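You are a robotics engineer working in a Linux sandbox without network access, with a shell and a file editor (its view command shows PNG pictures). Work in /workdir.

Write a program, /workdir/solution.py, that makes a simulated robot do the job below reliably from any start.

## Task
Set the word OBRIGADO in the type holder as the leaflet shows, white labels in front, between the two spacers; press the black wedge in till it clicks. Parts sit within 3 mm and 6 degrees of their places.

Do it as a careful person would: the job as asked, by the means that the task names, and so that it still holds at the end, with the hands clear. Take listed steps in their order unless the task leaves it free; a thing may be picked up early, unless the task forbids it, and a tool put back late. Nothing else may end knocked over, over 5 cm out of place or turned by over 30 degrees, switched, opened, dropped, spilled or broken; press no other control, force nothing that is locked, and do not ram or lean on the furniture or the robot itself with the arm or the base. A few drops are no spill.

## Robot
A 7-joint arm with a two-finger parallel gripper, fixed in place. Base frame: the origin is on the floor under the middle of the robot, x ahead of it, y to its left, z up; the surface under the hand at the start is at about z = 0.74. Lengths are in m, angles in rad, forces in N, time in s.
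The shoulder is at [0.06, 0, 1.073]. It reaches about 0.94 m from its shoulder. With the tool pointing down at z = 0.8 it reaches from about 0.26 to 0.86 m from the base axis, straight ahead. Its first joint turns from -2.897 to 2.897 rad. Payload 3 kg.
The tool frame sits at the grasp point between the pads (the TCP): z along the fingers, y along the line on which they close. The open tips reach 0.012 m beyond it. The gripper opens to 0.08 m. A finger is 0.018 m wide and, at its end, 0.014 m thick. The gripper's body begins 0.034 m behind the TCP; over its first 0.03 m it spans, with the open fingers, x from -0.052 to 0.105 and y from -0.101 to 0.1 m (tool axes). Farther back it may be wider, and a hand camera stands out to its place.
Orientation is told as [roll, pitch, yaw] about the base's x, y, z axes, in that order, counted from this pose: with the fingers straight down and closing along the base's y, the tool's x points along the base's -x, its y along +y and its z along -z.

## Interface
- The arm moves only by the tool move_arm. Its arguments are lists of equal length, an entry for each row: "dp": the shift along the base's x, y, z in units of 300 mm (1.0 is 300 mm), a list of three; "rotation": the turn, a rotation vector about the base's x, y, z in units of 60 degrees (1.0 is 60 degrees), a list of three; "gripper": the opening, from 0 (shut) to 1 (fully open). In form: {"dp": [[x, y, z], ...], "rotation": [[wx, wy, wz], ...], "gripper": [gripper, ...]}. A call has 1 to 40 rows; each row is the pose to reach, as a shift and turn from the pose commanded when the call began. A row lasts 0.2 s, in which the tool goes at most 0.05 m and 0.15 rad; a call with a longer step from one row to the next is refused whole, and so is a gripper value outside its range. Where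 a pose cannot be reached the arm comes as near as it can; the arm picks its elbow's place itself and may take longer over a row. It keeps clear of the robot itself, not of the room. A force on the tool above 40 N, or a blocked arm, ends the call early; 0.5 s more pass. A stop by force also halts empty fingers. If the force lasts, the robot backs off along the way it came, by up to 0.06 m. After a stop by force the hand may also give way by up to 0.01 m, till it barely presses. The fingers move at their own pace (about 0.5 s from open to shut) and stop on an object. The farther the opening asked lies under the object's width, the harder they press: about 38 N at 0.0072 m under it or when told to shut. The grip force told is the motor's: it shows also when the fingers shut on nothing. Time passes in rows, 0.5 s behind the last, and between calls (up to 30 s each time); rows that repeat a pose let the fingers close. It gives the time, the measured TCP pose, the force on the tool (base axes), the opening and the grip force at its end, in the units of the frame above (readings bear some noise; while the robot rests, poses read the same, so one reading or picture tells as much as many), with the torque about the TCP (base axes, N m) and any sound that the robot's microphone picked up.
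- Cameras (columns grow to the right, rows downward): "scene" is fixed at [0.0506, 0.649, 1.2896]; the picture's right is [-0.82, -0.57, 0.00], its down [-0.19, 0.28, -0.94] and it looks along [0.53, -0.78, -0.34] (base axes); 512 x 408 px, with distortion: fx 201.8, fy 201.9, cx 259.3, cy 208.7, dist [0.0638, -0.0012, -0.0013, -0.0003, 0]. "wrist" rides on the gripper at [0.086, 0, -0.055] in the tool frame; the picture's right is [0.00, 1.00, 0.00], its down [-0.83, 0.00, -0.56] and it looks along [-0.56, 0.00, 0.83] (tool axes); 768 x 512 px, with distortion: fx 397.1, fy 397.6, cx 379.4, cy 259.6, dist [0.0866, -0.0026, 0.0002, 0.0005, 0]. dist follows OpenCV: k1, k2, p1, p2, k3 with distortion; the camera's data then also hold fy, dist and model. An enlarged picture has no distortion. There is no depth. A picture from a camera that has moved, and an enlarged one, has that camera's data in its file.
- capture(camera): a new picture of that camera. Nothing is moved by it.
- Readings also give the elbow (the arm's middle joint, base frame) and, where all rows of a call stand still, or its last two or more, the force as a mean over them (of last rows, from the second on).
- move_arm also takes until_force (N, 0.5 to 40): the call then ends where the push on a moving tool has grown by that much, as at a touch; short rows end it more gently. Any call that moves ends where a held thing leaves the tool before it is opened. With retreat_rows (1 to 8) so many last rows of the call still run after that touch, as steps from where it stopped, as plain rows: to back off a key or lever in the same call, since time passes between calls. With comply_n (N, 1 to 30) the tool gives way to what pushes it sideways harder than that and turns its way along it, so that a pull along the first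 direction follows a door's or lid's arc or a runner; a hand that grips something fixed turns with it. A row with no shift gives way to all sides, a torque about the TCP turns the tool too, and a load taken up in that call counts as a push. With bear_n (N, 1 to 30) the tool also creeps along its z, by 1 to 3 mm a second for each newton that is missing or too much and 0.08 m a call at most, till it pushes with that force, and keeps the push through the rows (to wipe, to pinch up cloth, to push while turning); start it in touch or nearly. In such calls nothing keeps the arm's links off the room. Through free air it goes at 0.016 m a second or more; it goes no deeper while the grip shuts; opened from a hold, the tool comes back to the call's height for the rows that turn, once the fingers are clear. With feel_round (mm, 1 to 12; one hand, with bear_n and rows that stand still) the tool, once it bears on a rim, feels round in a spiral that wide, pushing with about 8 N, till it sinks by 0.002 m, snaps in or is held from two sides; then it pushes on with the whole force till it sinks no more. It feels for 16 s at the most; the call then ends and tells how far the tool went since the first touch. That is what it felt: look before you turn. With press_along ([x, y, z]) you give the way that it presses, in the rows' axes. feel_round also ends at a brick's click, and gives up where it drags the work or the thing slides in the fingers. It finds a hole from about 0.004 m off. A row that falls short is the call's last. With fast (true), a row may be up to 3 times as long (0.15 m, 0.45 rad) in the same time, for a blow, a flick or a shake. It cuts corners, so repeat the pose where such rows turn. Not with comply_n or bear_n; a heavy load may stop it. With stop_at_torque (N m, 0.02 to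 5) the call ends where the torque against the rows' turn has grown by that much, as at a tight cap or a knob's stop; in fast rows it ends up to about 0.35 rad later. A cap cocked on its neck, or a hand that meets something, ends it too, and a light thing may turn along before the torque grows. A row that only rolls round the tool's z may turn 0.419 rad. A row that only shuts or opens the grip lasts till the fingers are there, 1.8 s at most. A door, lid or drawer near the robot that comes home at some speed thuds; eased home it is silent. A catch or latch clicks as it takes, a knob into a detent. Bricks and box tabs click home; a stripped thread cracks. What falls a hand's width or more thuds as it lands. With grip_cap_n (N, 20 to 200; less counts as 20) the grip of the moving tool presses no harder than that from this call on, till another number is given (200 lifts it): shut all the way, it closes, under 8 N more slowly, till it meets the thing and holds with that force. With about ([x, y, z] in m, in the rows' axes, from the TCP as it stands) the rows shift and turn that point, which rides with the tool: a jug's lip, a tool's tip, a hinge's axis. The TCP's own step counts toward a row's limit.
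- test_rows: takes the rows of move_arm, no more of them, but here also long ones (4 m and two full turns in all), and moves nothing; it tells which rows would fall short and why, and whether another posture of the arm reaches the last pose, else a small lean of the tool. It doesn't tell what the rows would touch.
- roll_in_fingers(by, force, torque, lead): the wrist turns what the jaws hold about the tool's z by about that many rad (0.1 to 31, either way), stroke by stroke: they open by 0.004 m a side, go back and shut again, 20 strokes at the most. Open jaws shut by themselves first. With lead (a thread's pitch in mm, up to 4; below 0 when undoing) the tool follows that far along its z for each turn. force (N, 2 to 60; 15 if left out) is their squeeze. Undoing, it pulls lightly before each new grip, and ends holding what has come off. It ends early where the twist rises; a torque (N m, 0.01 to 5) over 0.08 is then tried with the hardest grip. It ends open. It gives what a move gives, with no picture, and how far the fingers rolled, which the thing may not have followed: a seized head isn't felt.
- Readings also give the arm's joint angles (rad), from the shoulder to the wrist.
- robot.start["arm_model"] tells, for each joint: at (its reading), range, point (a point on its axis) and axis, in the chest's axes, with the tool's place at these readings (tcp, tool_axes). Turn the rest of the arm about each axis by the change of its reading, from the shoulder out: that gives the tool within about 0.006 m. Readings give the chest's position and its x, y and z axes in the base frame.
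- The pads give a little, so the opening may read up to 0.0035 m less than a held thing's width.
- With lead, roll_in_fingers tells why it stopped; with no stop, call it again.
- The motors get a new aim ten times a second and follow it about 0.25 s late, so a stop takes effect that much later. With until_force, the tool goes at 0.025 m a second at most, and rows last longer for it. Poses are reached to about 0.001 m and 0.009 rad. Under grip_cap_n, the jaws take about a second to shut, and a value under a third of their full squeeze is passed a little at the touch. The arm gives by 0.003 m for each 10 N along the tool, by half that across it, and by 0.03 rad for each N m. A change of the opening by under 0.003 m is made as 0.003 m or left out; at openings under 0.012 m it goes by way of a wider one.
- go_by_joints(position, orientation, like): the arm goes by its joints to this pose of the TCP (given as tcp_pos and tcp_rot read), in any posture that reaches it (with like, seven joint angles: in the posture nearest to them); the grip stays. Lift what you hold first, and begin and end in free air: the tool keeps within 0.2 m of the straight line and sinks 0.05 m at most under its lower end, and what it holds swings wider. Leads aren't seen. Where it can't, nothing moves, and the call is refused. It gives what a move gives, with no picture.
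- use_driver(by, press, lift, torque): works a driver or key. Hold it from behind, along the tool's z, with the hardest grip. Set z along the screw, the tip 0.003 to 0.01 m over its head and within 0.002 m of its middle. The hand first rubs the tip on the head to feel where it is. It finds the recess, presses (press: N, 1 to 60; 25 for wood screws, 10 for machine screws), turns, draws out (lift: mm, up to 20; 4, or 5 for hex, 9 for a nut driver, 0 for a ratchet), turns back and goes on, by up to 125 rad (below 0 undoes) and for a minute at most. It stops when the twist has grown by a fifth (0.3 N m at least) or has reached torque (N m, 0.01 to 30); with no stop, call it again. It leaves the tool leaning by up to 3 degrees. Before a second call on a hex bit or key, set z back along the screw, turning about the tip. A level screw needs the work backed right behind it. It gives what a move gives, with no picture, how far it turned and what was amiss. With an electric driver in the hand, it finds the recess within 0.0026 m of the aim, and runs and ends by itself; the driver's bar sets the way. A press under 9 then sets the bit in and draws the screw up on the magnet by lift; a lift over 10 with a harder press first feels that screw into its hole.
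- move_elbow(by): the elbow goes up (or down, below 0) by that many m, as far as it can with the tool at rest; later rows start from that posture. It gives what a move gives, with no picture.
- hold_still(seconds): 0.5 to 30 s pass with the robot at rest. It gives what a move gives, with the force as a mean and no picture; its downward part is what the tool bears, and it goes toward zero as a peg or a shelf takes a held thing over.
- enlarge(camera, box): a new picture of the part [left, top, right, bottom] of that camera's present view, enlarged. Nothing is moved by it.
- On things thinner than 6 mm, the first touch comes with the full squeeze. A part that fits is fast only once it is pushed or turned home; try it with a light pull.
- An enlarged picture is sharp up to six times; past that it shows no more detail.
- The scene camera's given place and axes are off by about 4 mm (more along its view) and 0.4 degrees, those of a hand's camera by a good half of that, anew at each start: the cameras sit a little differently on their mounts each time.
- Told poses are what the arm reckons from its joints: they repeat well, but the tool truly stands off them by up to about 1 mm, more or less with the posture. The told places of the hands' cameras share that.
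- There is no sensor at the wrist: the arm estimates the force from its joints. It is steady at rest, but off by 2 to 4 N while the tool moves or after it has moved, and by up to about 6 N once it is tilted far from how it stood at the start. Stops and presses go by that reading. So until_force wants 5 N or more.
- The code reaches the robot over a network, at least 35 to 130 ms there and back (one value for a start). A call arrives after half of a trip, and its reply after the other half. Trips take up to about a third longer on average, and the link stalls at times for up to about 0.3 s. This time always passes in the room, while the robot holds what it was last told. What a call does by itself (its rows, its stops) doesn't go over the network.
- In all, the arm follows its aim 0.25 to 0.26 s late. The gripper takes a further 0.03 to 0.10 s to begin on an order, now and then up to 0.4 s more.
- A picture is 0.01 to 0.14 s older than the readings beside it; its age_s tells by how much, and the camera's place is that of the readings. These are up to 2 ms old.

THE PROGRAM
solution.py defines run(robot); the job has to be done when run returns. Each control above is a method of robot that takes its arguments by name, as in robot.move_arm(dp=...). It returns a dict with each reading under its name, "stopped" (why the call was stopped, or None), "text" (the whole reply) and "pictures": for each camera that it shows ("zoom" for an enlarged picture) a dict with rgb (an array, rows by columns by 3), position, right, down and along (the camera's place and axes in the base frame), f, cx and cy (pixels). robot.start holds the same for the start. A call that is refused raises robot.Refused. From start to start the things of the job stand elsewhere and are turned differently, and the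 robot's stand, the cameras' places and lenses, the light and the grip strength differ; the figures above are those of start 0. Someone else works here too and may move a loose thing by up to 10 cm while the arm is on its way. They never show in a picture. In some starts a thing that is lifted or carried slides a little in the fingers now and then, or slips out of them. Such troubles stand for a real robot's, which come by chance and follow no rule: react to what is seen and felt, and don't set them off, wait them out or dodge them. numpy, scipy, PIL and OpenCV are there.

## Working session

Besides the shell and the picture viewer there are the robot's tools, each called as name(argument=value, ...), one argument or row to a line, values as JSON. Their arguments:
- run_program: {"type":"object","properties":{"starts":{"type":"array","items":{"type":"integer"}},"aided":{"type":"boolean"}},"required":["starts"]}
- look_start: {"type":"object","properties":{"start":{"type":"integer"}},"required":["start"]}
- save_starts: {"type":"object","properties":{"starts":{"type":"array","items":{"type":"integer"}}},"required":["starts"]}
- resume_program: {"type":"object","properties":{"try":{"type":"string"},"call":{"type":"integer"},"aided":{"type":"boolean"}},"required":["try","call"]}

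Start 0 reads:
time: 0.0
tcp_pos: [0.4357, 0.0867, 1.0789]
tcp_rot: [0.0, 0.0, 0.0]
ft_force: [0.0, 0.0, 0.0]
ft_torque: [0.0, 0.0, 0.0]
grip_width: 0.0799
gripper_force: 0.0
joint angles: [0.206, -0.508, 0.019, 2.555, 0.01, 1.094, 0.218]
elbow: [-0.02, -0.0151, 1.3891]
chest position: [-0.0001, 0.0, 1.073]
chest axes: [[1.0, 0.0, 0.0], [0.0, 1.0, 0.0], [0.0, 0.0, 1.0]]
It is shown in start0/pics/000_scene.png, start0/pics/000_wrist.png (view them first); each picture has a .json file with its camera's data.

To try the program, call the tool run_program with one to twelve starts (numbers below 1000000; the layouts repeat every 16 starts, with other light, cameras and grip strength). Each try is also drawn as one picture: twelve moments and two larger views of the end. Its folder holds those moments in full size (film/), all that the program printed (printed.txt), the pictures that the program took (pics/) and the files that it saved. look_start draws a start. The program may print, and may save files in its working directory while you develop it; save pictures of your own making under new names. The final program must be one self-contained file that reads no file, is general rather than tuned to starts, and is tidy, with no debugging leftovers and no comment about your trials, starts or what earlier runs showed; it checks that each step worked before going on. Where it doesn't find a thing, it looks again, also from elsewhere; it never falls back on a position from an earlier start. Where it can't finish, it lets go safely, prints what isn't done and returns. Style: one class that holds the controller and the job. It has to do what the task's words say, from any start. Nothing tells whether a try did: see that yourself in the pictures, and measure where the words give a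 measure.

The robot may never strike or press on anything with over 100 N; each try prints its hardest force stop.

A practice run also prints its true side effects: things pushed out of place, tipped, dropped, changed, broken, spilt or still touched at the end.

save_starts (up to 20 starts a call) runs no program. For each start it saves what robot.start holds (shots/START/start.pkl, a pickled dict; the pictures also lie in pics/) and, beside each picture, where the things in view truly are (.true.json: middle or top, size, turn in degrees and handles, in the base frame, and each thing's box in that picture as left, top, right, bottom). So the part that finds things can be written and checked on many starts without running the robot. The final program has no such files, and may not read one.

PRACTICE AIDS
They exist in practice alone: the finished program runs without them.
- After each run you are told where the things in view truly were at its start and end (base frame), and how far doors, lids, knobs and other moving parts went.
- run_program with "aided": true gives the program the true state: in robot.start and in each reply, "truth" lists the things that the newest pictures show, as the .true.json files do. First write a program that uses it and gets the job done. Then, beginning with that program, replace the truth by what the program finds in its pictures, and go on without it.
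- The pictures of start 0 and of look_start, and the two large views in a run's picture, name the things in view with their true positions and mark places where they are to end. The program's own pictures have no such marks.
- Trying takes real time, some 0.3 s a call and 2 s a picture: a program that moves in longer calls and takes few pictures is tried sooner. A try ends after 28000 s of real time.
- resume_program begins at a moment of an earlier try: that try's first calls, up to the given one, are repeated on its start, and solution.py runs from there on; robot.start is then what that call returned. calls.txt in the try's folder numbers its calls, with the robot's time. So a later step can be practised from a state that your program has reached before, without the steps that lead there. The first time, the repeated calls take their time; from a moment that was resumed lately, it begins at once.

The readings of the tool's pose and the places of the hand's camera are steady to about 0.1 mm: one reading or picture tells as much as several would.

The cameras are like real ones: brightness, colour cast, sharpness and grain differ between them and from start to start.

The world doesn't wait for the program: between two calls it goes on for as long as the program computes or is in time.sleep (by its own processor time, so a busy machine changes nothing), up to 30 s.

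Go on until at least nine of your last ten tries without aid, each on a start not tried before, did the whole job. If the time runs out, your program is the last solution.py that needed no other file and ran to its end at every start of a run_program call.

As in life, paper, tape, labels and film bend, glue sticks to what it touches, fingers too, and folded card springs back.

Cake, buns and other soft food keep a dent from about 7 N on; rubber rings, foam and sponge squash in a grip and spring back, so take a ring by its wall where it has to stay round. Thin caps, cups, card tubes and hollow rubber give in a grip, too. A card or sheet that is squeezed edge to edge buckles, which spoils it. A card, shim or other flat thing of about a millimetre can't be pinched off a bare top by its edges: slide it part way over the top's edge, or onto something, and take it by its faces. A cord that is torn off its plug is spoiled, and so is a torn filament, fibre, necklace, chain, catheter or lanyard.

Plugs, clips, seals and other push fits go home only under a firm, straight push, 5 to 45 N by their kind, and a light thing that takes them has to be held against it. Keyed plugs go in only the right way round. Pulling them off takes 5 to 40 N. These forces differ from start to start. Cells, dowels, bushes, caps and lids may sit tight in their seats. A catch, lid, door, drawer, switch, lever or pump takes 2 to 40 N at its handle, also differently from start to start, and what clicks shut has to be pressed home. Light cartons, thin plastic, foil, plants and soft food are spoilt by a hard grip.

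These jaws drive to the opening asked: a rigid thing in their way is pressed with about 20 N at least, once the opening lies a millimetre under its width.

```bash
cd /workdir && ls -laR . | head -50 && cat start0/pics/*.json && nproc && free -g && python3 -c "import cv2, numpy, scipy; print(cv2.__version__, numpy.__version__, scipy.__version__)"
```

```text
.:
total 16
drwxr-xr-x  4 agent agent 4096 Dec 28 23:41 .
drwxr-xr-x 22 root  root  4096 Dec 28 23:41 ..
drwxr-xr-x  2 agent agent 4096 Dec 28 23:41 pics
drwxr-xr-x  3 agent agent 4096 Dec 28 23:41 start0

./pics:
total 8
drwxr-xr-x 2 agent agent 4096 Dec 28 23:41 .
drwxr-xr-x 4 agent agent 4096 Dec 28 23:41 ..

./start0:
total 12
drwxr-xr-x 3 agent agent 4096 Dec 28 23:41 .
drwxr-xr-x 4 agent agent 4096 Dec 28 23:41 ..
drwxr-xr-x 2 agent agent 4096 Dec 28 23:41 pics

./start0/pics:
total 828
drwxr-xr-x 2 agent agent   4096 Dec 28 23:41 .
drwxr-xr-x 3 agent agent   4096 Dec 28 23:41 ..
-rw-r--r-- 1 agent agent    274 Jan  1  1970 000_scene.json
-rw-r--r-- 1 agent agent 339563 Jan  1  1970 000_scene.png
-rw-r--r-- 1 agent agent    272 Jan  1  1970 000_wrist.json
-rw-r--r-- 1 agent agent 487627 Jan  1  1970 000_wrist.png
{"position": [0.0506, 0.649, 1.2896], "right": [-0.825, -0.5652, 0.0], "down": [-0.19, 0.2773, -0.9418], "along": [0.5323, -0.777, -0.3361], "f": 201.8, "cx": 259.3, "cy": 208.7, "fy": 201.9, "dist": [0.0638, -0.0012, -0.0013, -0.0003, 0], "model": "radial", "age_s": 0.133}{"position": [0.3506, 0.0863, 1.134], "right": [0.0008, 1.0, 0.0019], "down": [0.8264, -0.0017, 0.5631], "along": [0.5631, 0.0011, -0.8264], "f": 397.1, "cx": 379.4, "cy": 259.6, "fy": 397.6, "dist": [0.0866, -0.0026, 0.0002, 0.0005, 0], "model": "radial", "age_s": 0.117}2
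               total        used        free      shared  buff/cache   available
Mem:               3           0           3           0           0           3
Swap:              0           0           0
4.12.0 2.3.5 1.16.1
```

View /workdir/start0/pics/000_scene.png

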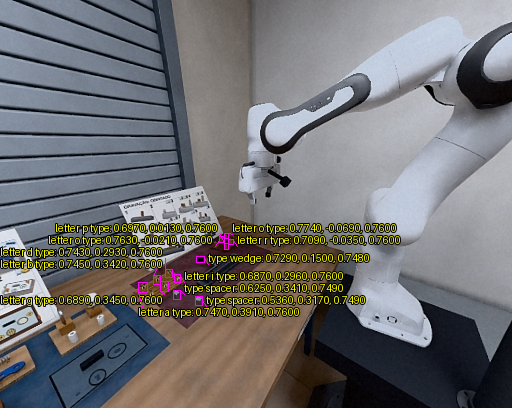

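View /workdir/start0/pics/000_wrist.png

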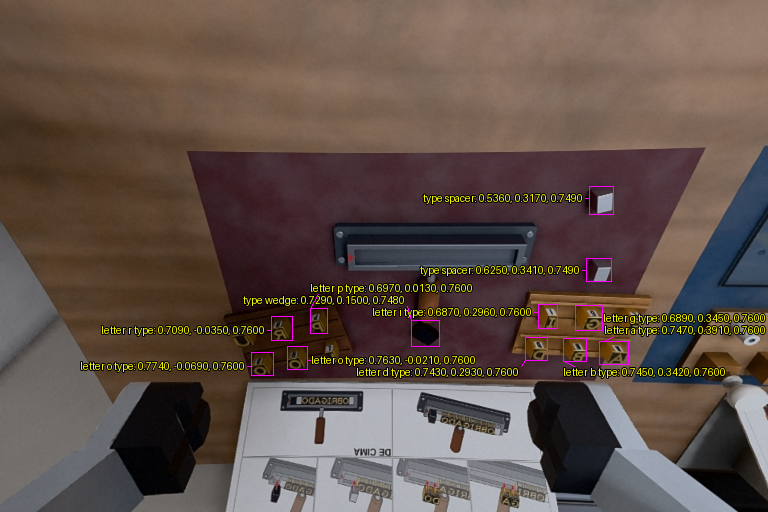

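save_starts(
  starts=[0,1,2,3,4,5,6,7,8,9,10,11,12,13,14,15],
)

```text
shots/0: start.pkl, pics/000_scene.true.json, pics/000_wrist.true.json
shots/1: start.pkl, pics/000_scene.true.json, pics/000_wrist.true.json
shots/2: start.pkl, pics/000_scene.true.json, pics/000_wrist.true.json
shots/3: start.pkl, pics/000_scene.true.json, pics/000_wrist.true.json
shots/4: start.pkl, pics/000_scene.true.json, pics/000_wrist.true.json
shots/5: start.pkl, pics/000_scene.true.json, pics/000_wrist.true.json
shots/6: start.pkl, pics/000_scene.true.json, pics/000_wrist.true.json
shots/7: start.pkl, pics/000_scene.true.json, pics/000_wrist.true.json
shots/8: start.pkl, pics/000_scene.true.json, pics/000_wrist.true.json
shots/9: start.pkl, pics/000_scene.true.json, pics/000_wrist.true.json
shots/10: start.pkl, pics/000_scene.true.json, pics/000_wrist.true.json
shots/11: start.pkl, pics/000_scene.true.json, pics/000_wrist.true.json
shots/12: start.pkl, pics/000_scene.true.json, pics/000_wrist.true.json
shots/13: start.pkl, pics/000_scene.true.json, pics/000_wrist.true.json
shots/14: start.pkl, pics/000_scene.true.json, pics/000_wrist.true.json
shots/15: start.pkl, pics/000_scene.true.json, pics/000_wrist.true.json
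```

```bash
cd /workdir && ls -R shots/0 && cat shots/0/pics/000_wrist.true.json && echo && cat shots/0/pics/000_scene.true.json | head -c 1500; python3 -c "
import pickle
d=pickle.load(open('shots/0/start.pkl','rb'))
for k,v in d.items():
    if k=='pictures':
        for c,p in v.items(): print(c,{a:(b if a!='rgb' else b.shape) for a,b in p.items()})
    else: print(k,v)
"
```

```text
shots/0:
pics
start.pkl

shots/0/pics:
000_scene.json
000_scene.png
000_scene.true.json
000_wrist.json
000_wrist.png
000_wrist.true.json
{"time_s": 0.0, "things": [{"name": "type spacer", "centre": [0.536, 0.317, 0.749], "size": [0.014, 0.02, 0.019], "yaw": -74.0, "tilt": 0, "foot_top_z": [0.74, 0.759], "box": [589, 186, 613, 214]}, {"name": "letter o type", "centre": [0.763, -0.021, 0.76], "size": [0.018, 0.02, 0.023], "yaw": -76.0, "tilt": 0, "foot_top_z": [0.748, 0.771], "box": [287, 346, 307, 369]}, {"name": "letter b type", "centre": [0.745, 0.342, 0.76], "size": [0.015, 0.02, 0.023], "yaw": -92.0, "tilt": 0, "foot_top_z": [0.748, 0.771], "box": [563, 338, 586, 361]}, {"name": "letter r type", "centre": [0.709, -0.035, 0.76], "size": [0.015, 0.02, 0.023], "yaw": -76.0, "tilt": 0, "foot_top_z": [0.748, 0.771], "box": [271, 316, 292, 340]}, {"name": "letter i type", "centre": [0.687, 0.296, 0.76], "size": [0.011, 0.02, 0.023], "yaw": -92.0, "tilt": 0, "foot_top_z": [0.748, 0.771], "box": [538, 304, 557, 328]}, {"name": "letter g type", "centre": [0.689, 0.345, 0.76], "size": [0.017, 0.02, 0.023], "yaw": -92.0, "tilt": 0, "foot_top_z": [0.748, 0.771], "box": [575, 305, 602, 330]}, {"name": "letter a type", "centre": [0.747, 0.391, 0.76], "size": [0.019, 0.02, 0.023], "yaw": -92.0, "tilt": 0, "foot_top_z": [0.748, 0.771], "box": [599, 341, 628, 364]}, {"name": "letter d type", "centre":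 [0.743, 0.293, 0.76], "size": [0.016, 0.02, 0.023], "yaw": -92.0, "tilt": 0, "foot_top_z": [0.748, 0.771], "box": [525, 337, 547, 360]}, {"name": "letter o type", "centre": [0.774, -0.069, 0.76], "size": [0.018, 0.02, 0.023], "yaw": -76.0, "tilt": 0, "foot_top_z": [0.748, 0.771], "box": [251, 352, 273, 375]}, {"name": "type spacer", "centre": [0.625, 0.341, 0.749], "size": [0.014, 0.02, 0.019], "yaw": 91.0, "tilt": 0, "foot_top_z": [0.74, 0.759], "box": [586, 258, 611, 281]}, {"name": "type wedge", "centre": [0.729, 0.15, 0.748], "size": [0.016, 0.02, 0.032], "yaw": 51.0, "tilt": 90, "foot_top_z": [0.74, 0.756], "box": [411, 320, 439, 346]}, {"name": "letter p type", "centre": [0.697, 0.013, 0.76], "size": [0.014, 0.02, 0.023], "yaw": -76.0, "tilt": 0, "foot_top_z": [0.748, 0.771], "box": [310, 308, 327, 333]}]}
{"time_s": 0.0, "things": [{"name": "type spacer", "centre": [0.536, 0.317, 0.749], "size": [0.014, 0.02, 0.019], "yaw": -74.0, "tilt": 0, "foot_top_z": [0.74, 0.759], "box": [195, 296, 202, 305]}, {"name": "letter o type", "centre": [0.763, -0.021, 0.76], "size": [0.018, 0.02, 0.023], "yaw": -76.0, "tilt": 0, "foot_top_z": [0.748, 0.771], "box": [219, 236, 224, 242]}, {"name": "letter b type", "centre": [0.745, 0.342, 0.76], "size": [0.015, 0.02, 0.023], "yaw": -92.0, "tilt": 0, "foot_top_z": [0.748, 0.771], "box": [153, 275, 160, 284]}, {"name": "letter r type", "centre": [0.709, -0.035, 0.76], "size": [0.015, 0.02, 0.023], "yaw": -76.0, "tilt": 0, "foot_top_z": [0.748, 0.771], "box": [228, 239, 233, 244]}, {"name": "letter i type", "centre": [0.687, 0.296, 0.76], "size": [0.011, 0.02, 0.023], "yaw": -92.0, "tilt": 0, "foot_top_z": [0.748, 0.771], "box": [174, 274, 180, 282]}, {"name": "letter g type", "centre": [0.689, 0.345, 0.76], "size": [0.017, 0.02, 0.023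], "yaw": -92.0, "tilt": 0, "foot_top_z": [0.748, 0.771], "box": [160, 281, 168, 291]}, {"name": "letter a type", "centre": [0.747, 0.391, 0.76], "size": [0.019, 0.02, 0.023], "yaw": -92.0, "tilt": 0, "foot_top_z": [0.748, 0.771], "box": [138, 282, 147, 292]}, {"name": "letter d type", "centre": [0.743, 0.293, 0.76], "size": [0.016, 0.02, 0.023], "yaw": -92.0, "tilt": 0, "foot_top_z": [0.748, 0.771], "box": [165, 269, 172, 277]}, {"name": "letter o type", "centre": [0.774, -0.069, 0.76], "size": [0.018, 0.02, 0.023], stopped None
text time: 0.0
tcp_pos: [0.4357, 0.0867, 1.0789]
tcp_rot: [0.0, 0.0, 0.0]
ft_force: [0.0, 0.0, 0.0]
ft_torque: [0.0, 0.0, 0.0]
grip_width: 0.0799
gripper_force: 0.0
joint angles: [0.206, -0.508, 0.019, 2.555, 0.01, 1.094, 0.218]
elbow: [-0.02, -0.0151, 1.3891]
chest position: [-0.0001, 0.0, 1.073]
chest axes: [[1.0, 0.0, 0.0], [0.0, 1.0, 0.0], [0.0, 0.0, 1.0]]
time 0.0
tcp_pos [0.4357, 0.0867, 1.0789]
tcp_rot [0.0, 0.0, 0.0]
ft_force [0.0, 0.0, 0.0]
ft_torque [0.0, 0.0, 0.0]
grip_width 0.0799
gripper_force 0.0
joint angles [0.206, -0.508, 0.019, 2.555, 0.01, 1.094, 0.218]
elbow [-0.02, -0.0151, 1.3891]
chest position [-0.0001, 0.0, 1.073]
chest axes [[1.0, 0.0, 0.0], [0.0, 1.0, 0.0], [0.0, 0.0, 1.0]]
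scene {'position': array([0.0506, 0.649 , 1.2896]), 'right': array([-0.825 , -0.5652,  0.    ]), 'down': array([-0.19  ,  0.2773, -0.9418]), 'along': array([ 0.5323, -0.777 , -0.3361]), 'f': 201.8, 'cx': 259.3, 'cy': 208.7, 'fy': 201.9, 'dist': array([ 0.0638, -0.0012, -0.0013, -0.0003,  0.    ]), 'model': 'radial', 'age_s': 0.133, 'rgb': (408, 512, 3)}
wrist {'position': array([0.3506, 0.0863, 1.134 ]), 'right': array([8.0e-04, 1.0e+00, 1.9e-03]), 'down': array([ 0.8264, -0.0017,  0.5631]), 'along': array([ 0.5631,  0.0011, -0.8264]), 'f': 397.1, 'cx': 379.4, 'cy': 259.6, 'fy': 397.6, 'dist': array([ 0.0866, -0.0026,  0.0002,  0.0005,  0.    ]), 'model': 'radial', 'age_s': 0.117, 'rgb': (512, 768, 3)}
arm_model {'at': [0.20612, -0.50719, 0.01972, 2.55534, 0.01065, 1.09345, 0.21834], 'range': [[-2.86234, 2.86234], [-1.72788, 1.72788], [-2.86234, 2.86234], [0.10472, 3.03687], [-2.86234, 2.86234], [-0.57596, 3.12414], [-3.64774, 2.07694]], 'point': [[0.06, 0.0, 0.0], [0.06, 0.0, 0.0], [-0.0903, -0.0314, 0.2762], [-0.02, -0.0151, 0.3163], [0.3498, 0.0679, 0.2131], [0.3498, 0.0679, 0.2131], [0.4357, 0.0869, 0.1061]], 'axis': [[0.0, 0.0, 1.0], [-0.2046, 0.9788, 0.0], [-0.4755, -0.0994, 0.8741], [-0.2214, 0.9751, -0.0095], [0.8671, 0.1924, -0.4594], [-0.2167, 0.9763, -0.0001], [0.0, -0.0001, -1.0]], 'slides': [False, False, False, False, False, False, False], 'tcp': [0.4357, 0.0869, 0.0061], 'tool_axes': [[-1.0, 0.0, 0.0], [0.0, 1.0, -0.0001], [0.0, -0.0001, -1.0]]}
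```

```bash
cd /workdir && mkdir -p dev view && python3 -c "
import cv2,numpy as np
for g in range(4):
    ims=[cv2.imread(f'shots/{i}/pics/000_wrist.png') for i in range(4*g,4*g+4)]
    cv2.imwrite(f'view/g{g}.png',np.vstack([np.hstack(ims[:2]),np.hstack(ims[2:])]))
"
```

```text
(no output)
```

View /workdir/view/g0.png

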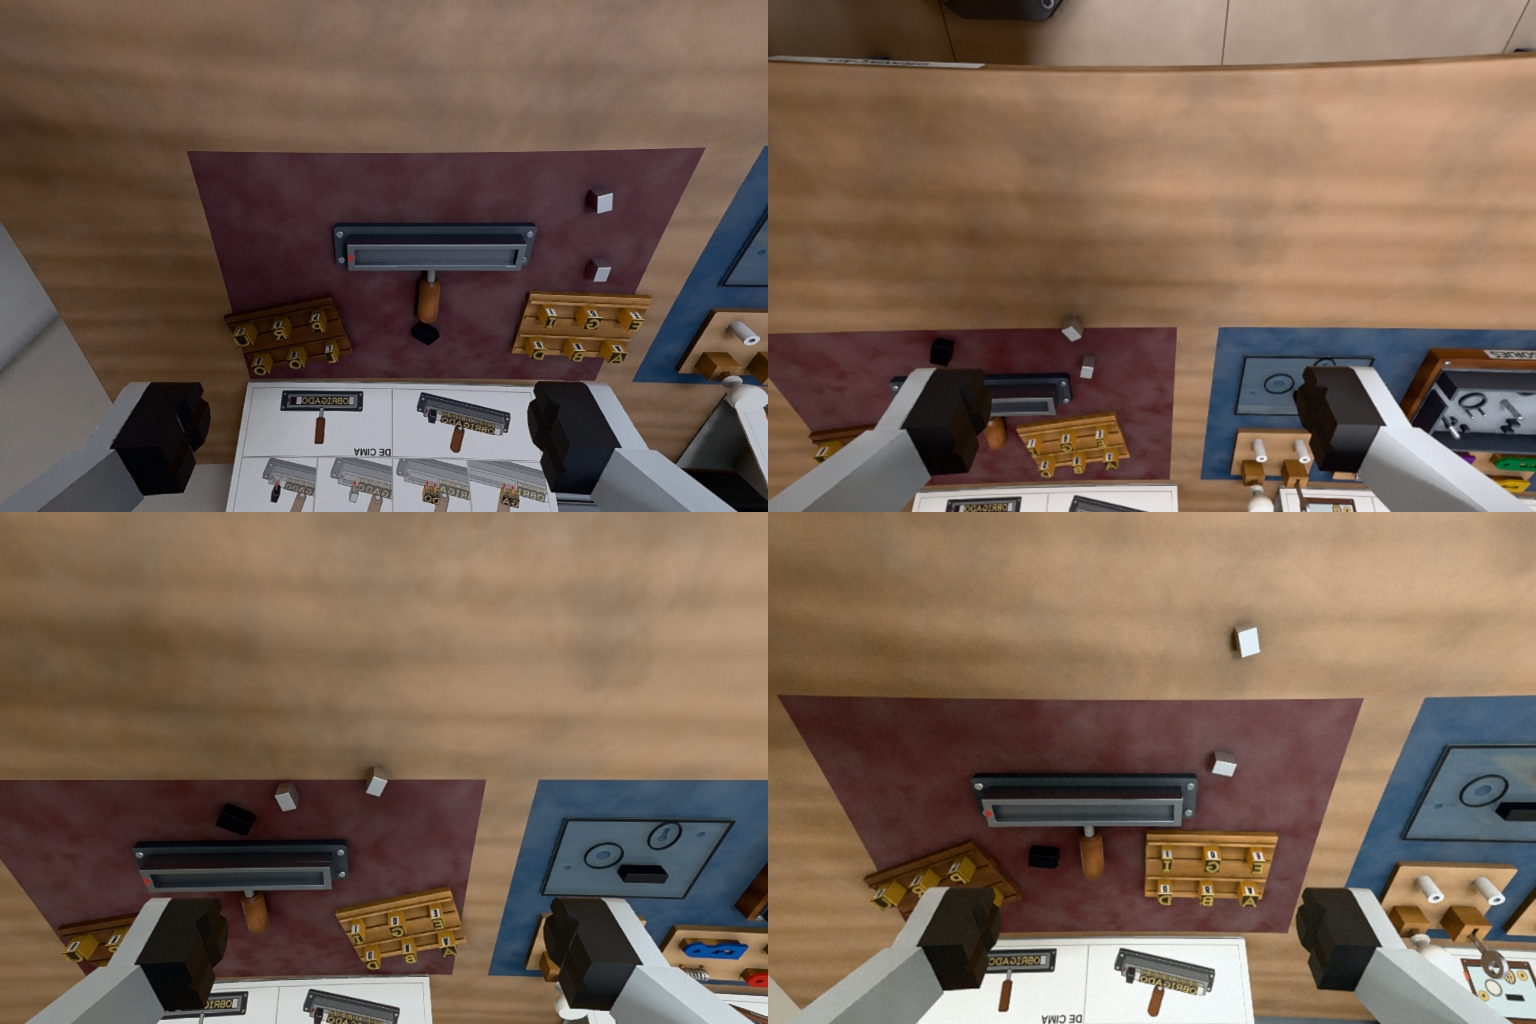

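View /workdir/view/g1.png

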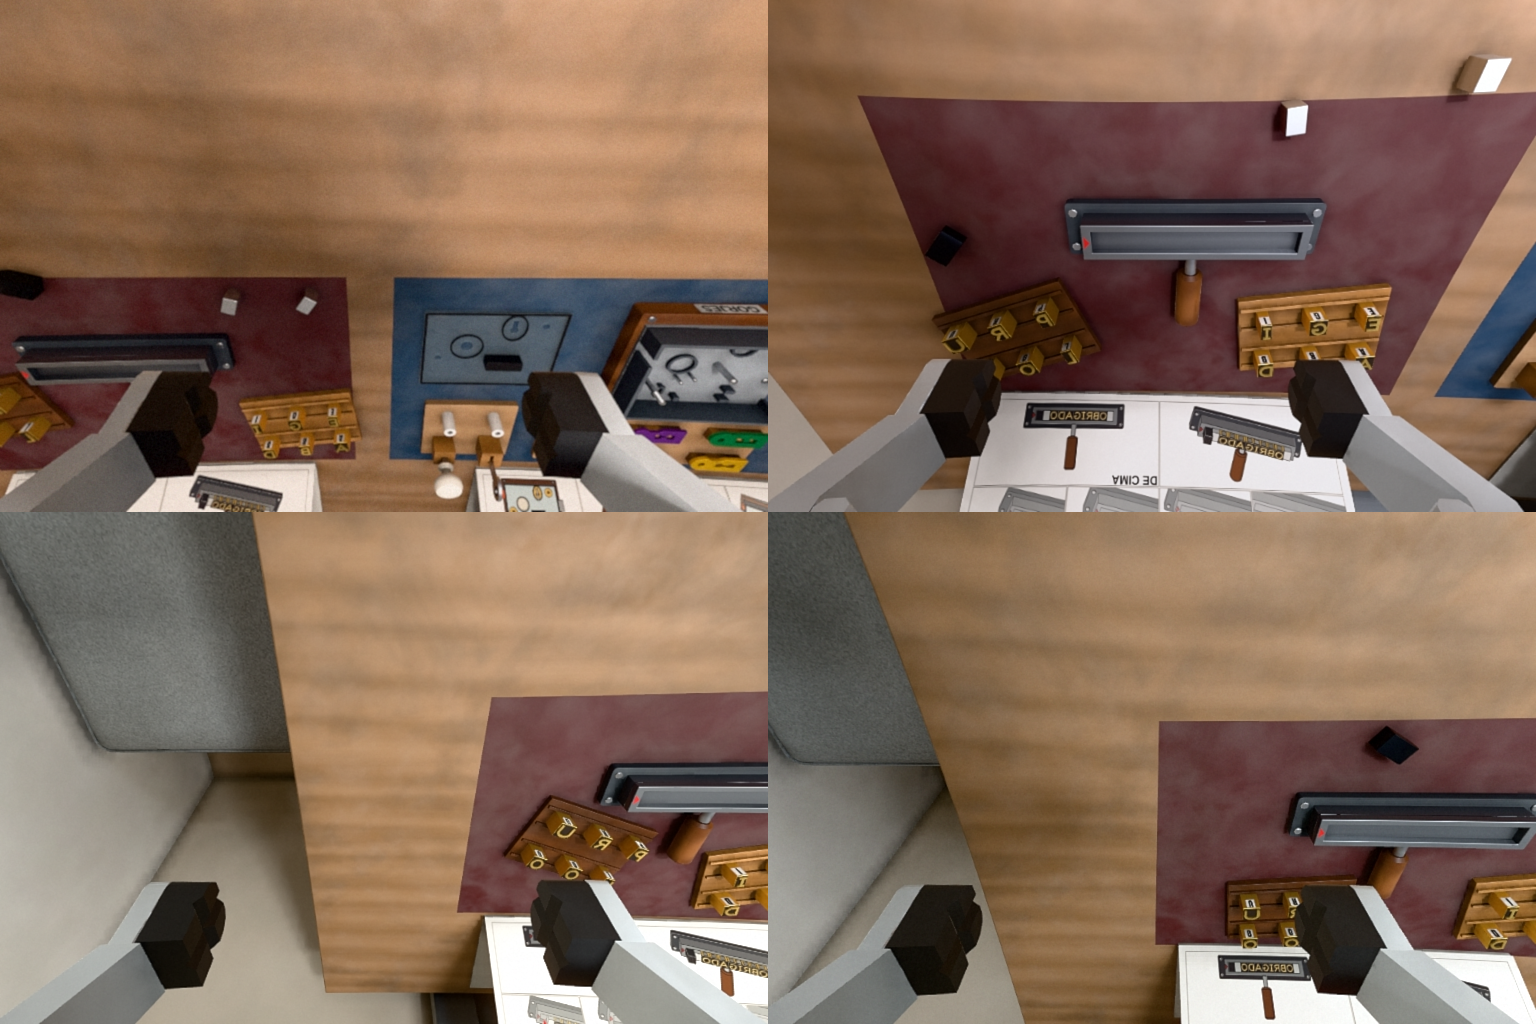

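View /workdir/view/g2.png

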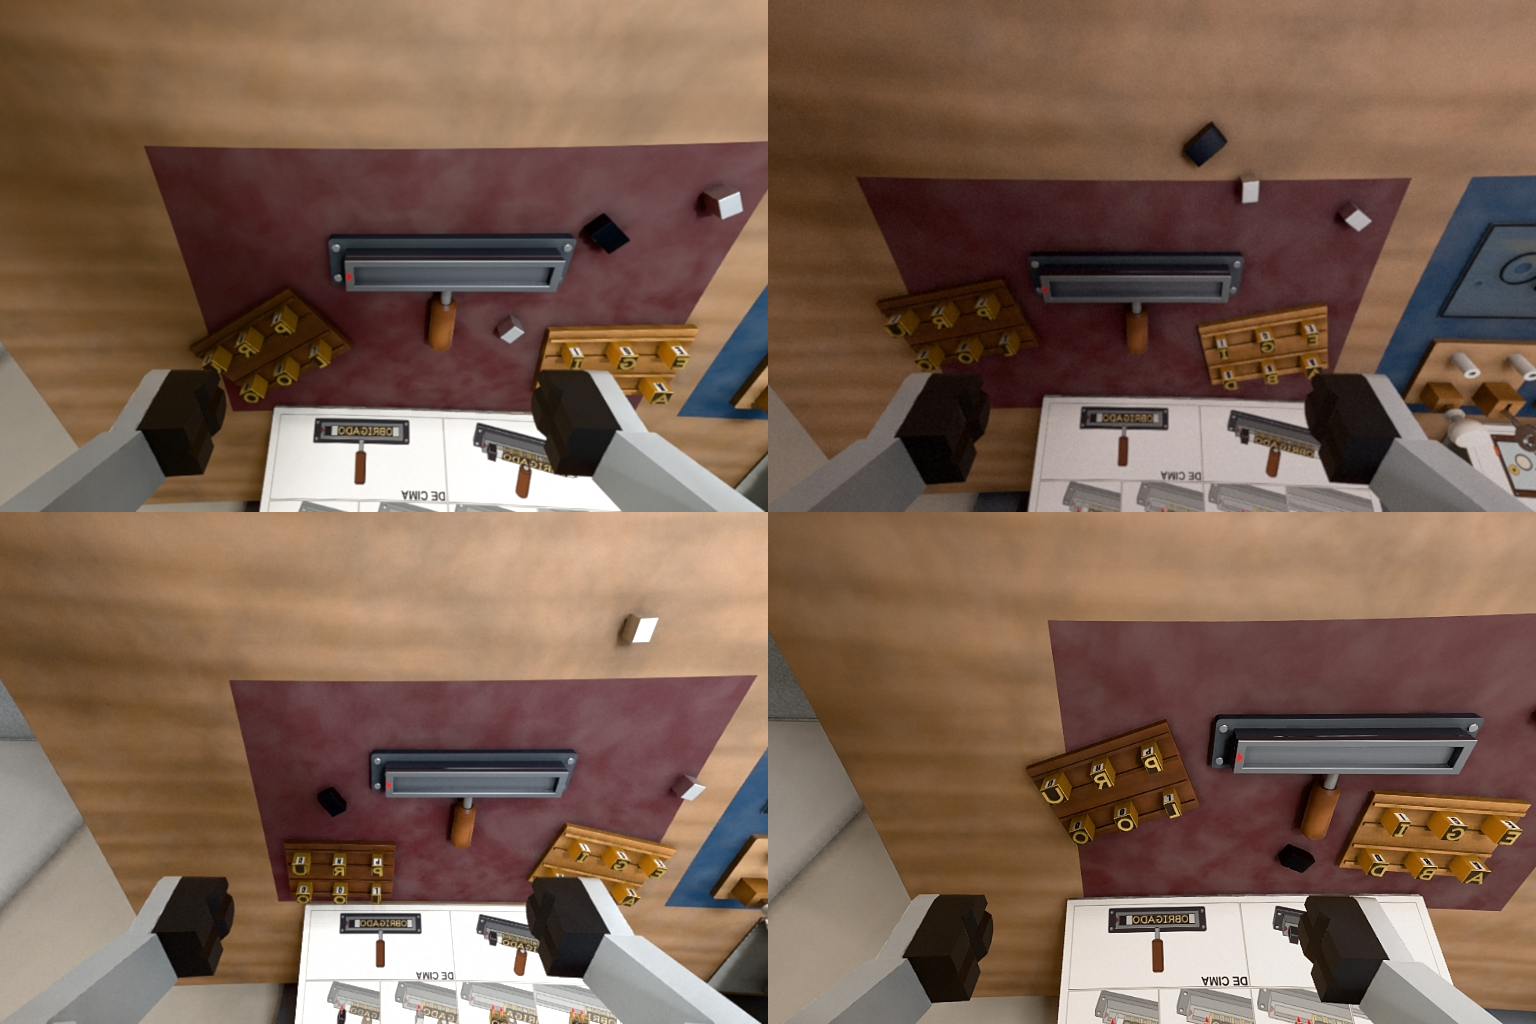

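View /workdir/view/g3.png

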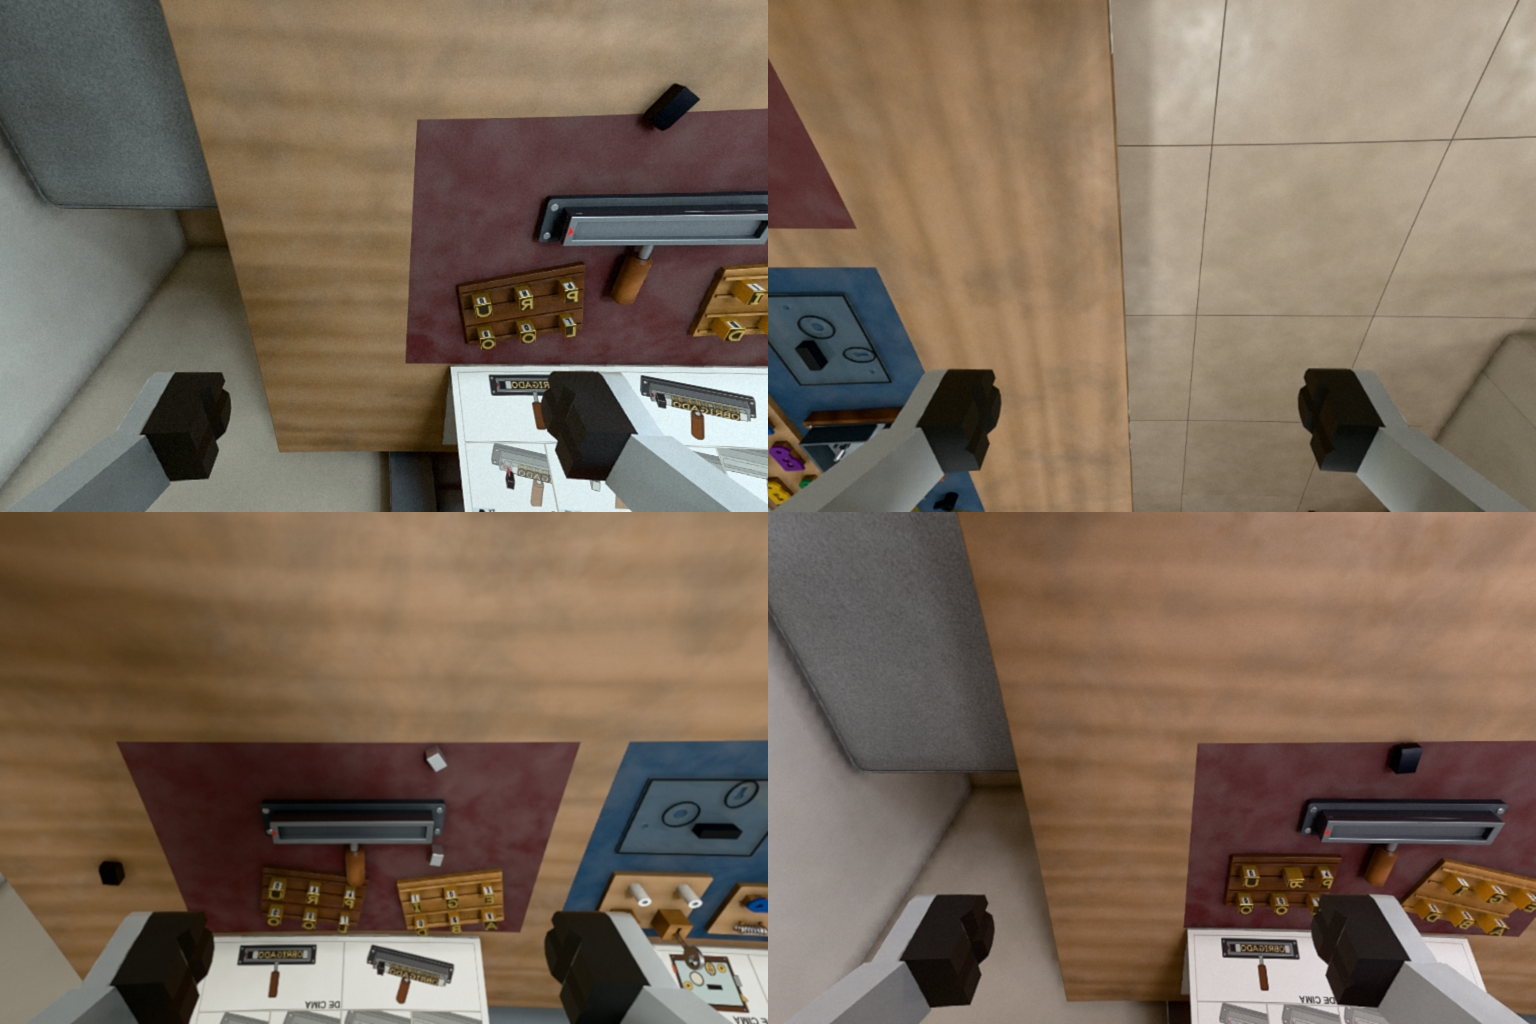

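```bash
cd /workdir && python3 -c "
import json,pickle
for i in range(16):
    d=pickle.load(open(f'shots/{i}/start.pkl','rb'))
    T={}
    for c in ('wrist','scene'):
        for t in json.load(open(f'shots/{i}/pics/000_{c}.true.json'))['things']:
            T[(t['name'],tuple(t['centre']))]=t
    w=d['pictures']['wrist']
    print(i,d['tcp_pos'],d['tcp_rot'],d['chest position'],'f',w['f'],w['dist'][:2], 'scene',d['pictures']['scene']['position'])
    print('   ',' '.join(f\"{k[0].replace('letter ','').replace('type','').strip()}({k[1][0]:.3f},{k[1][1]:.3f},{T[k]['yaw']:.0f}{'' if T[k]['tilt']==0 else ',t%d z%.3f'%(T[k]['tilt'],k[1][2])})\" for k in sorted(T)))
"
```

```text
0 [0.4357, 0.0867, 1.0789] [0.0, 0.0, 0.0] [-0.0001, 0.0, 1.073] f 397.1 [ 0.0866 -0.0026] scene [0.0506 0.649  1.2896]
    a(0.747,0.391,-92) b(0.745,0.342,-92) d(0.743,0.293,-92) g(0.689,0.345,-92) i(0.687,0.296,-92) o(0.763,-0.021,-76) o(0.774,-0.069,-76) p(0.697,0.013,-76) r(0.709,-0.035,-76) spacer(0.536,0.317,-74) spacer(0.625,0.341,91) wedge(0.729,0.150,51,t90 z0.748)
1 [0.2347, 0.313, 1.036] [0.0, 0.0, -0.002] [0.0, 0.0001, 1.0731] f 397.1 [ 0.0866 -0.0026] scene [0.4003 0.649  1.2894]
    a(0.731,0.259,-79) b(0.740,0.211,-79) d(0.749,0.163,-79) g(0.685,0.201,-79) i(0.694,0.152,-79) o(0.742,-0.067,-82) o(0.749,-0.116,-82) r(0.686,-0.075,-82) spacer(0.480,0.227,-60) spacer(0.546,0.238,-103) wedge(0.516,0.067,160,t90 z0.748)
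2 [0.3988, 0.2461, 1.0056] [-0.002, 0.0, 0.003] [-0.0001, 0.0002, 1.0729] f 397.1 [ 0.0866 -0.0026] scene [0.2207 0.6492 1.2893]
    clear lock plate(0.643,0.515,-90) a(0.775,0.331,-73) b(0.789,0.284,-73) d(0.804,0.237,-73) e(0.721,0.314,-73) g(0.736,0.267,-73) i(0.750,0.220,-73) o(0.815,-0.052,-79) o(0.825,-0.100,-79) r(0.760,-0.063,-79) light  rack(0.762,0.275,-73) spacer(0.533,0.243,68) spacer(0.551,0.156,-75) wedge(0.582,0.101,59,t90 z0.748)
3 [0.43, 0.1123, 1.0133] [0.0, -0.002, 0.002] [-0.0, 0.0001, 1.0731] f 397.1 [ 0.0866 -0.0026] scene [ 0.0504 -0.6489  1.4495]
    a(0.726,0.229,-91) b(0.725,0.181,-91) d(0.724,0.132,-91) e(0.670,0.231,-91) g(0.669,0.182,-91) i(0.668,0.133,-91) l(0.737,-0.073,-67) o(0.756,-0.118,-67) o(0.776,-0.163,-67) p(0.686,-0.095,-67) r(0.705,-0.140,-67) light  rack(0.697,0.181,-91) spacer(0.433,0.189,-73) spacer(0.549,0.184,168) wedge(0.678,-0.006,82,t90 z0.748)
4 [0.3733, 0.282, 1.0182] [-0.002, 0.002, -0.002] [-0.0002, 0.0001, 1.073] f 397.1 [ 0.0866 -0.0026] scene [ 0.2207 -0.6491  1.2895]
    clear lock plate(0.643,0.415,-90) a(0.798,0.234,-82) b(0.804,0.186,-82) d(0.811,0.137,-82) g(0.749,0.178,-82) i(0.756,0.130,-82) o(0.766,-0.189,-79) o(0.776,-0.237,-79) r(0.711,-0.200,-79) spacer(0.561,0.208,-124) spacer(0.562,0.129,-109) wedge(0.541,-0.069,-109,t90 z0.748)
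5 [0.5026, 0.0094, 0.9958] [0.0, 0.0, 0.0] [0.0001, 0.0001, 1.073] f 397.1 [ 0.0866 -0.0026] scene [ 0.0504 -0.4991  1.2894]
    dark  rack(0.726,-0.126,-70) a(0.740,0.233,-82) b(0.747,0.184,-82) d(0.754,0.136,-82) e(0.685,0.225,-82) g(0.692,0.176,-82) i(0.699,0.128,-82) l(0.735,-0.071,-70) o(0.752,-0.117,-70) o(0.769,-0.163,-70) p(0.682,-0.090,-70) r(0.699,-0.136,-70) u(0.716,-0.182,-70) spacer(0.473,0.235,-89) spacer(0.498,0.118,98) wedge(0.611,-0.171,140,t90 z0.748)
6 [0.4077, -0.2629, 1.057] [0.0, 0.0, 0.0] [-0.0001, 0.0, 1.073] f 397.1 [ 0.0866 -0.0026] scene [0.0509 0.6493 1.2894]
    a(0.749,0.276,-77) b(0.761,0.228,-77) d(0.772,0.180,-77) g(0.706,0.215,-77) i(0.717,0.167,-77) o(0.693,-0.072,-111) o(0.711,-0.027,-111) r(0.658,-0.006,-111) u(0.641,-0.052,-111) spacer(0.435,0.177,-62) spacer(0.524,0.218,-108) wedge(0.487,0.143,-163,t90 z0.748)
7 [0.4564, -0.162, 1.0096] [0.002, 0.002, 0.0] [0.0001, 0.0001, 1.0728] f 397.1 [ 0.0866 -0.0026] scene [0.2205 0.6491 1.2894]
    a(0.792,0.337,-79) b(0.801,0.288,-79) d(0.810,0.240,-79) g(0.746,0.278,-79) i(0.755,0.230,-79) o(0.822,0.014,-84) o(0.827,-0.035,-84) r(0.766,0.008,-84) u(0.771,-0.040,-84) spacer(0.518,0.263,-107) spacer(0.574,0.279,45) wedge(0.560,0.059,58,t90 z0.748)
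8 [0.4655, -0.0148, 1.0013] [0.0, 0.0, 0.0] [0.0, 0.0001, 1.073] f 397.1 [ 0.0866 -0.0026] scene [0.2201 0.6492 1.4491]
    dark  rack(0.710,-0.134,-55) a(0.757,0.289,-87) b(0.759,0.240,-87) d(0.761,0.191,-87) g(0.703,0.238,-87) i(0.705,0.189,-87) l(0.704,-0.078,-55) o(0.733,-0.118,-55) o(0.761,-0.158,-55) p(0.659,-0.110,-55) r(0.687,-0.150,-55) u(0.715,-0.190,-55) light  rack(0.731,0.239,-87) spacer(0.532,0.262,-58) spacer(0.677,0.122,-126) wedge(0.564,0.186,48,t90 z0.748)
9 [0.4725, 0.1113, 1.0363] [0.0, 0.0, 0.0] [0.0, 0.0001, 1.073] f 397.1 [ 0.0866 -0.0026] scene [0.2208 0.6492 1.4495]
    dark  rack(0.715,-0.102,-77) a(0.768,0.308,-76) b(0.780,0.261,-76) d(0.792,0.213,-76) e(0.713,0.295,-76) g(0.725,0.247,-76) i(0.737,0.199,-76) l(0.731,-0.047,-77) o(0.742,-0.095,-77) o(0.753,-0.143,-77) p(0.676,-0.060,-77) r(0.688,-0.108,-77) light  rack(0.752,0.254,-76) spacer(0.542,0.204,-84) spacer(0.571,0.306,143) wedge(0.502,0.161,134,t90 z0.748)
10 [0.4241, -0.0011, 1.0584] [-0.003, 0.002, 0.002] [0.0001, -0.0001, 1.0731] f 397.1 [ 0.0866 -0.0026] scene [0.2205 0.6491 1.4494]
    a(0.782,0.323,-105) b(0.769,0.276,-105) d(0.756,0.229,-105) g(0.715,0.291,-105) i(0.702,0.243,-105) o(0.784,-0.105,-92) o(0.786,-0.056,-92) p(0.731,-0.005,-92) r(0.730,-0.054,-92) u(0.728,-0.103,-92) spacer(0.439,0.224,-89) spacer(0.612,0.337,-109) wedge(0.635,-0.059,-148,t90 z0.748)
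11 [0.4958, -0.0222, 1.0116] [0.0, 0.0, 0.0] [0.0, -0.0001, 1.0729] f 397.1 [ 0.0866 -0.0026] scene [0.0509 0.6495 1.2894]
    dark  rack(0.646,-0.053,-69) a(0.738,0.316,-94) b(0.735,0.267,-94) d(0.731,0.218,-94) g(0.679,0.271,-94) i(0.675,0.222,-94) l(0.654,0.003,-69) o(0.672,-0.043,-69) o(0.690,-0.089,-69) p(0.602,-0.017,-69) r(0.620,-0.063,-69) u(0.637,-0.109,-69) light  rack(0.707,0.269,-94) spacer(0.528,0.381,-128) spacer(0.564,0.316,145) wedge(0.741,0.145,63,t90 z0.748)
12 [0.4673, -0.0835, 1.0736] [0.0, 0.0, 0.0] [-0.0, 0.0, 1.0732] f 397.1 [ 0.0866 -0.0026] scene [0.0506 0.649  1.2895]
    dark  rack(0.718,0.091,-77) a(0.728,0.426,-85) b(0.732,0.378,-85) d(0.736,0.329,-85) g(0.676,0.373,-85) i(0.681,0.324,-85) o(0.745,0.098,-77) o(0.756,0.050,-77) p(0.679,0.132,-77) r(0.691,0.085,-77) u(0.702,0.037,-77) spacer(0.512,0.364,-66) spacer(0.518,0.302,-86) wedge(0.482,0.170,-33,t90 z0.748)
13 [0.3663, -0.1258, 1.0668] [0.0, 0.0, 0.001] [-0.0, -0.0001, 1.0729] f 397.1 [ 0.0866 -0.0026] scene [ 0.2202 -0.4997  1.4488]
    a(0.433,-0.686,-179) b(0.384,-0.687,-179) d(0.335,-0.688,-179) g(0.382,-0.631,-179) i(0.333,-0.632,-179) o(0.101,-0.708,-162) o(0.148,-0.693,-162) r(0.131,-0.640,-162) spacer(0.408,-0.509,164) spacer(0.492,-0.601,-170) wedge(0.264,-0.446,-154,t90 z0.748)
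14 [0.4021, 0.0818, 1.0748] [0.0, 0.0, 0.0] [0.0001, 0.0, 1.0731] f 397.1 [ 0.0866 -0.0026] scene [0.4002 0.649  1.4492]
    a(0.819,0.239,-80) b(0.828,0.191,-80) d(0.837,0.143,-80) g(0.773,0.181,-80) i(0.781,0.133,-80) o(0.810,-0.067,-101) o(0.819,-0.019,-101) r(0.764,-0.008,-101) spacer(0.553,0.144,-56) spacer(0.703,0.156,-98) wedge(0.731,-0.269,171,t90 z0.748)
15 [0.3948, -0.3057, 1.08] [0.0, 0.0, 0.002] [-0.0001, -0.0001, 1.0731] f 397.1 [ 0.0866 -0.0026] scene [0.2204 0.6491 1.4493]
    a(0.825,0.177,-106) b(0.811,0.130,-106) d(0.798,0.083,-106) g(0.757,0.145,-106) i(0.744,0.098,-106) o(0.791,-0.169,-90) o(0.791,-0.120,-90) r(0.737,-0.110,3) spacer(0.563,0.170,-127) spacer(0.626,0.211,-95) wedge(0.554,-0.022,-173,t90 z0.748)
```

```bash
cd /workdir && cat > dev/base.py <<'EOF'
import numpy as np, cv2, pickle, json
from scipy.spatial.transform import Rotation as Rot
R0 = np.diag([-1.0, 1.0, -1.0])
def rz(a): return Rot.from_euler('z', a).as_matrix()
def ry(a): return Rot.from_euler('y', a).as_matrix()
def rx(a): return Rot.from_euler('x', a).as_matrix()
class Arm:
    def __init__(s, robot):
        s.r = robot; s.last = robot.start; s.grip = robot.start['grip_width']/0.08; s.n=0
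        s.grip=min(1,max(0,s.grip))
    @property
    def p(s): return np.array(s.last['tcp_pos'], float)
    @property
    def R(s): return Rot.from_euler('xyz', s.last['tcp_rot']).as_matrix()
    def go(s, p, R=None, grip=None, step=0.045, astep=0.14, hold=0, **kw):
        p=np.array(p,float)
        if R is None: R = s.R
        if grip is not None: s.grip = grip
        d = p - s.p; w = Rot.from_matrix(R @ s.R.T).as_rotvec()
        n = int(max(1, np.ceil(np.linalg.norm(d)/step), np.ceil(np.linalg.norm(w)/astep)))
        f = list(np.arange(1, n+1)/n) + [1.0]*hold
        s.last = s.r.move_arm(dp=[(d*k/0.3).tolist() for k in f], rotation=[(w*k/(np.pi/3)).tolist() for k in f], gripper=[s.grip]*len(f), **kw)
        l=s.last
        print('go', np.round(p,4), '->', l['tcp_pos'], l['tcp_rot'], 'F', l['ft_force'], 'w', l['grip_width'], l['gripper_force'], l['stopped'], 't', l['time'], list(l.get('pictures',{}).keys()))
        return l
    def campose(s, target, dist, R):
        """TCP position which puts target on the optical axis at dist"""
        Rt = R @ R0
        along = Rt @ np.array([-0.563, 0, 0.826])
        return np.array(target) - along*dist - Rt @ np.array([0.086,0,-0.055])
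    def save(s, name, rep):
        pickle.dump({k:v for k,v in rep.items()}, open(name+'.pkl','wb'))
EOF
cat dev/base.py > solution.py; cat >> solution.py <<'EOF'
def run(robot):
    a = Arm(robot)
    print(robot.start.get('truth'))
    l=a.go([0.62,0.15,1.05], ry(-0.45))
    print(l['text'])
    c = robot.capture(camera='wrist'); print(c['text']); a.save('leaf', c)
    for box in ([128,85,640,427],[200,100,456,270],[400,100,656,270],[200,250,456,420],[400,250,656,420]):
        c = robot.enlarge(camera='wrist', box=box); print(c['text'], {k:(v if k!='rgb' else v.shape) for k,v in c['pictures']['zoom'].items()})
    for name,t,d,R in (('holder',[0.63,0.14,0.77],0.2,ry(0)),('holder2',[0.63,0.14,0.77],0.2,ry(0.598)),('rackl',[0.715,0.34,0.77],0.18,ry(0)),('rackd',[0.735,-0.03,0.77],0.18,ry(0)),('wedge',[0.729,0.15,0.75],0.18,ry(0))):
        a.go(a.campose(t,d,R),R)
        c = robot.capture(camera='wrist'); a.save(name,c); print(c.get('truth'))
        c = robot.enlarge(camera='wrist', box=[256,170,512,341])
EOF
```

```text
(no output)
```

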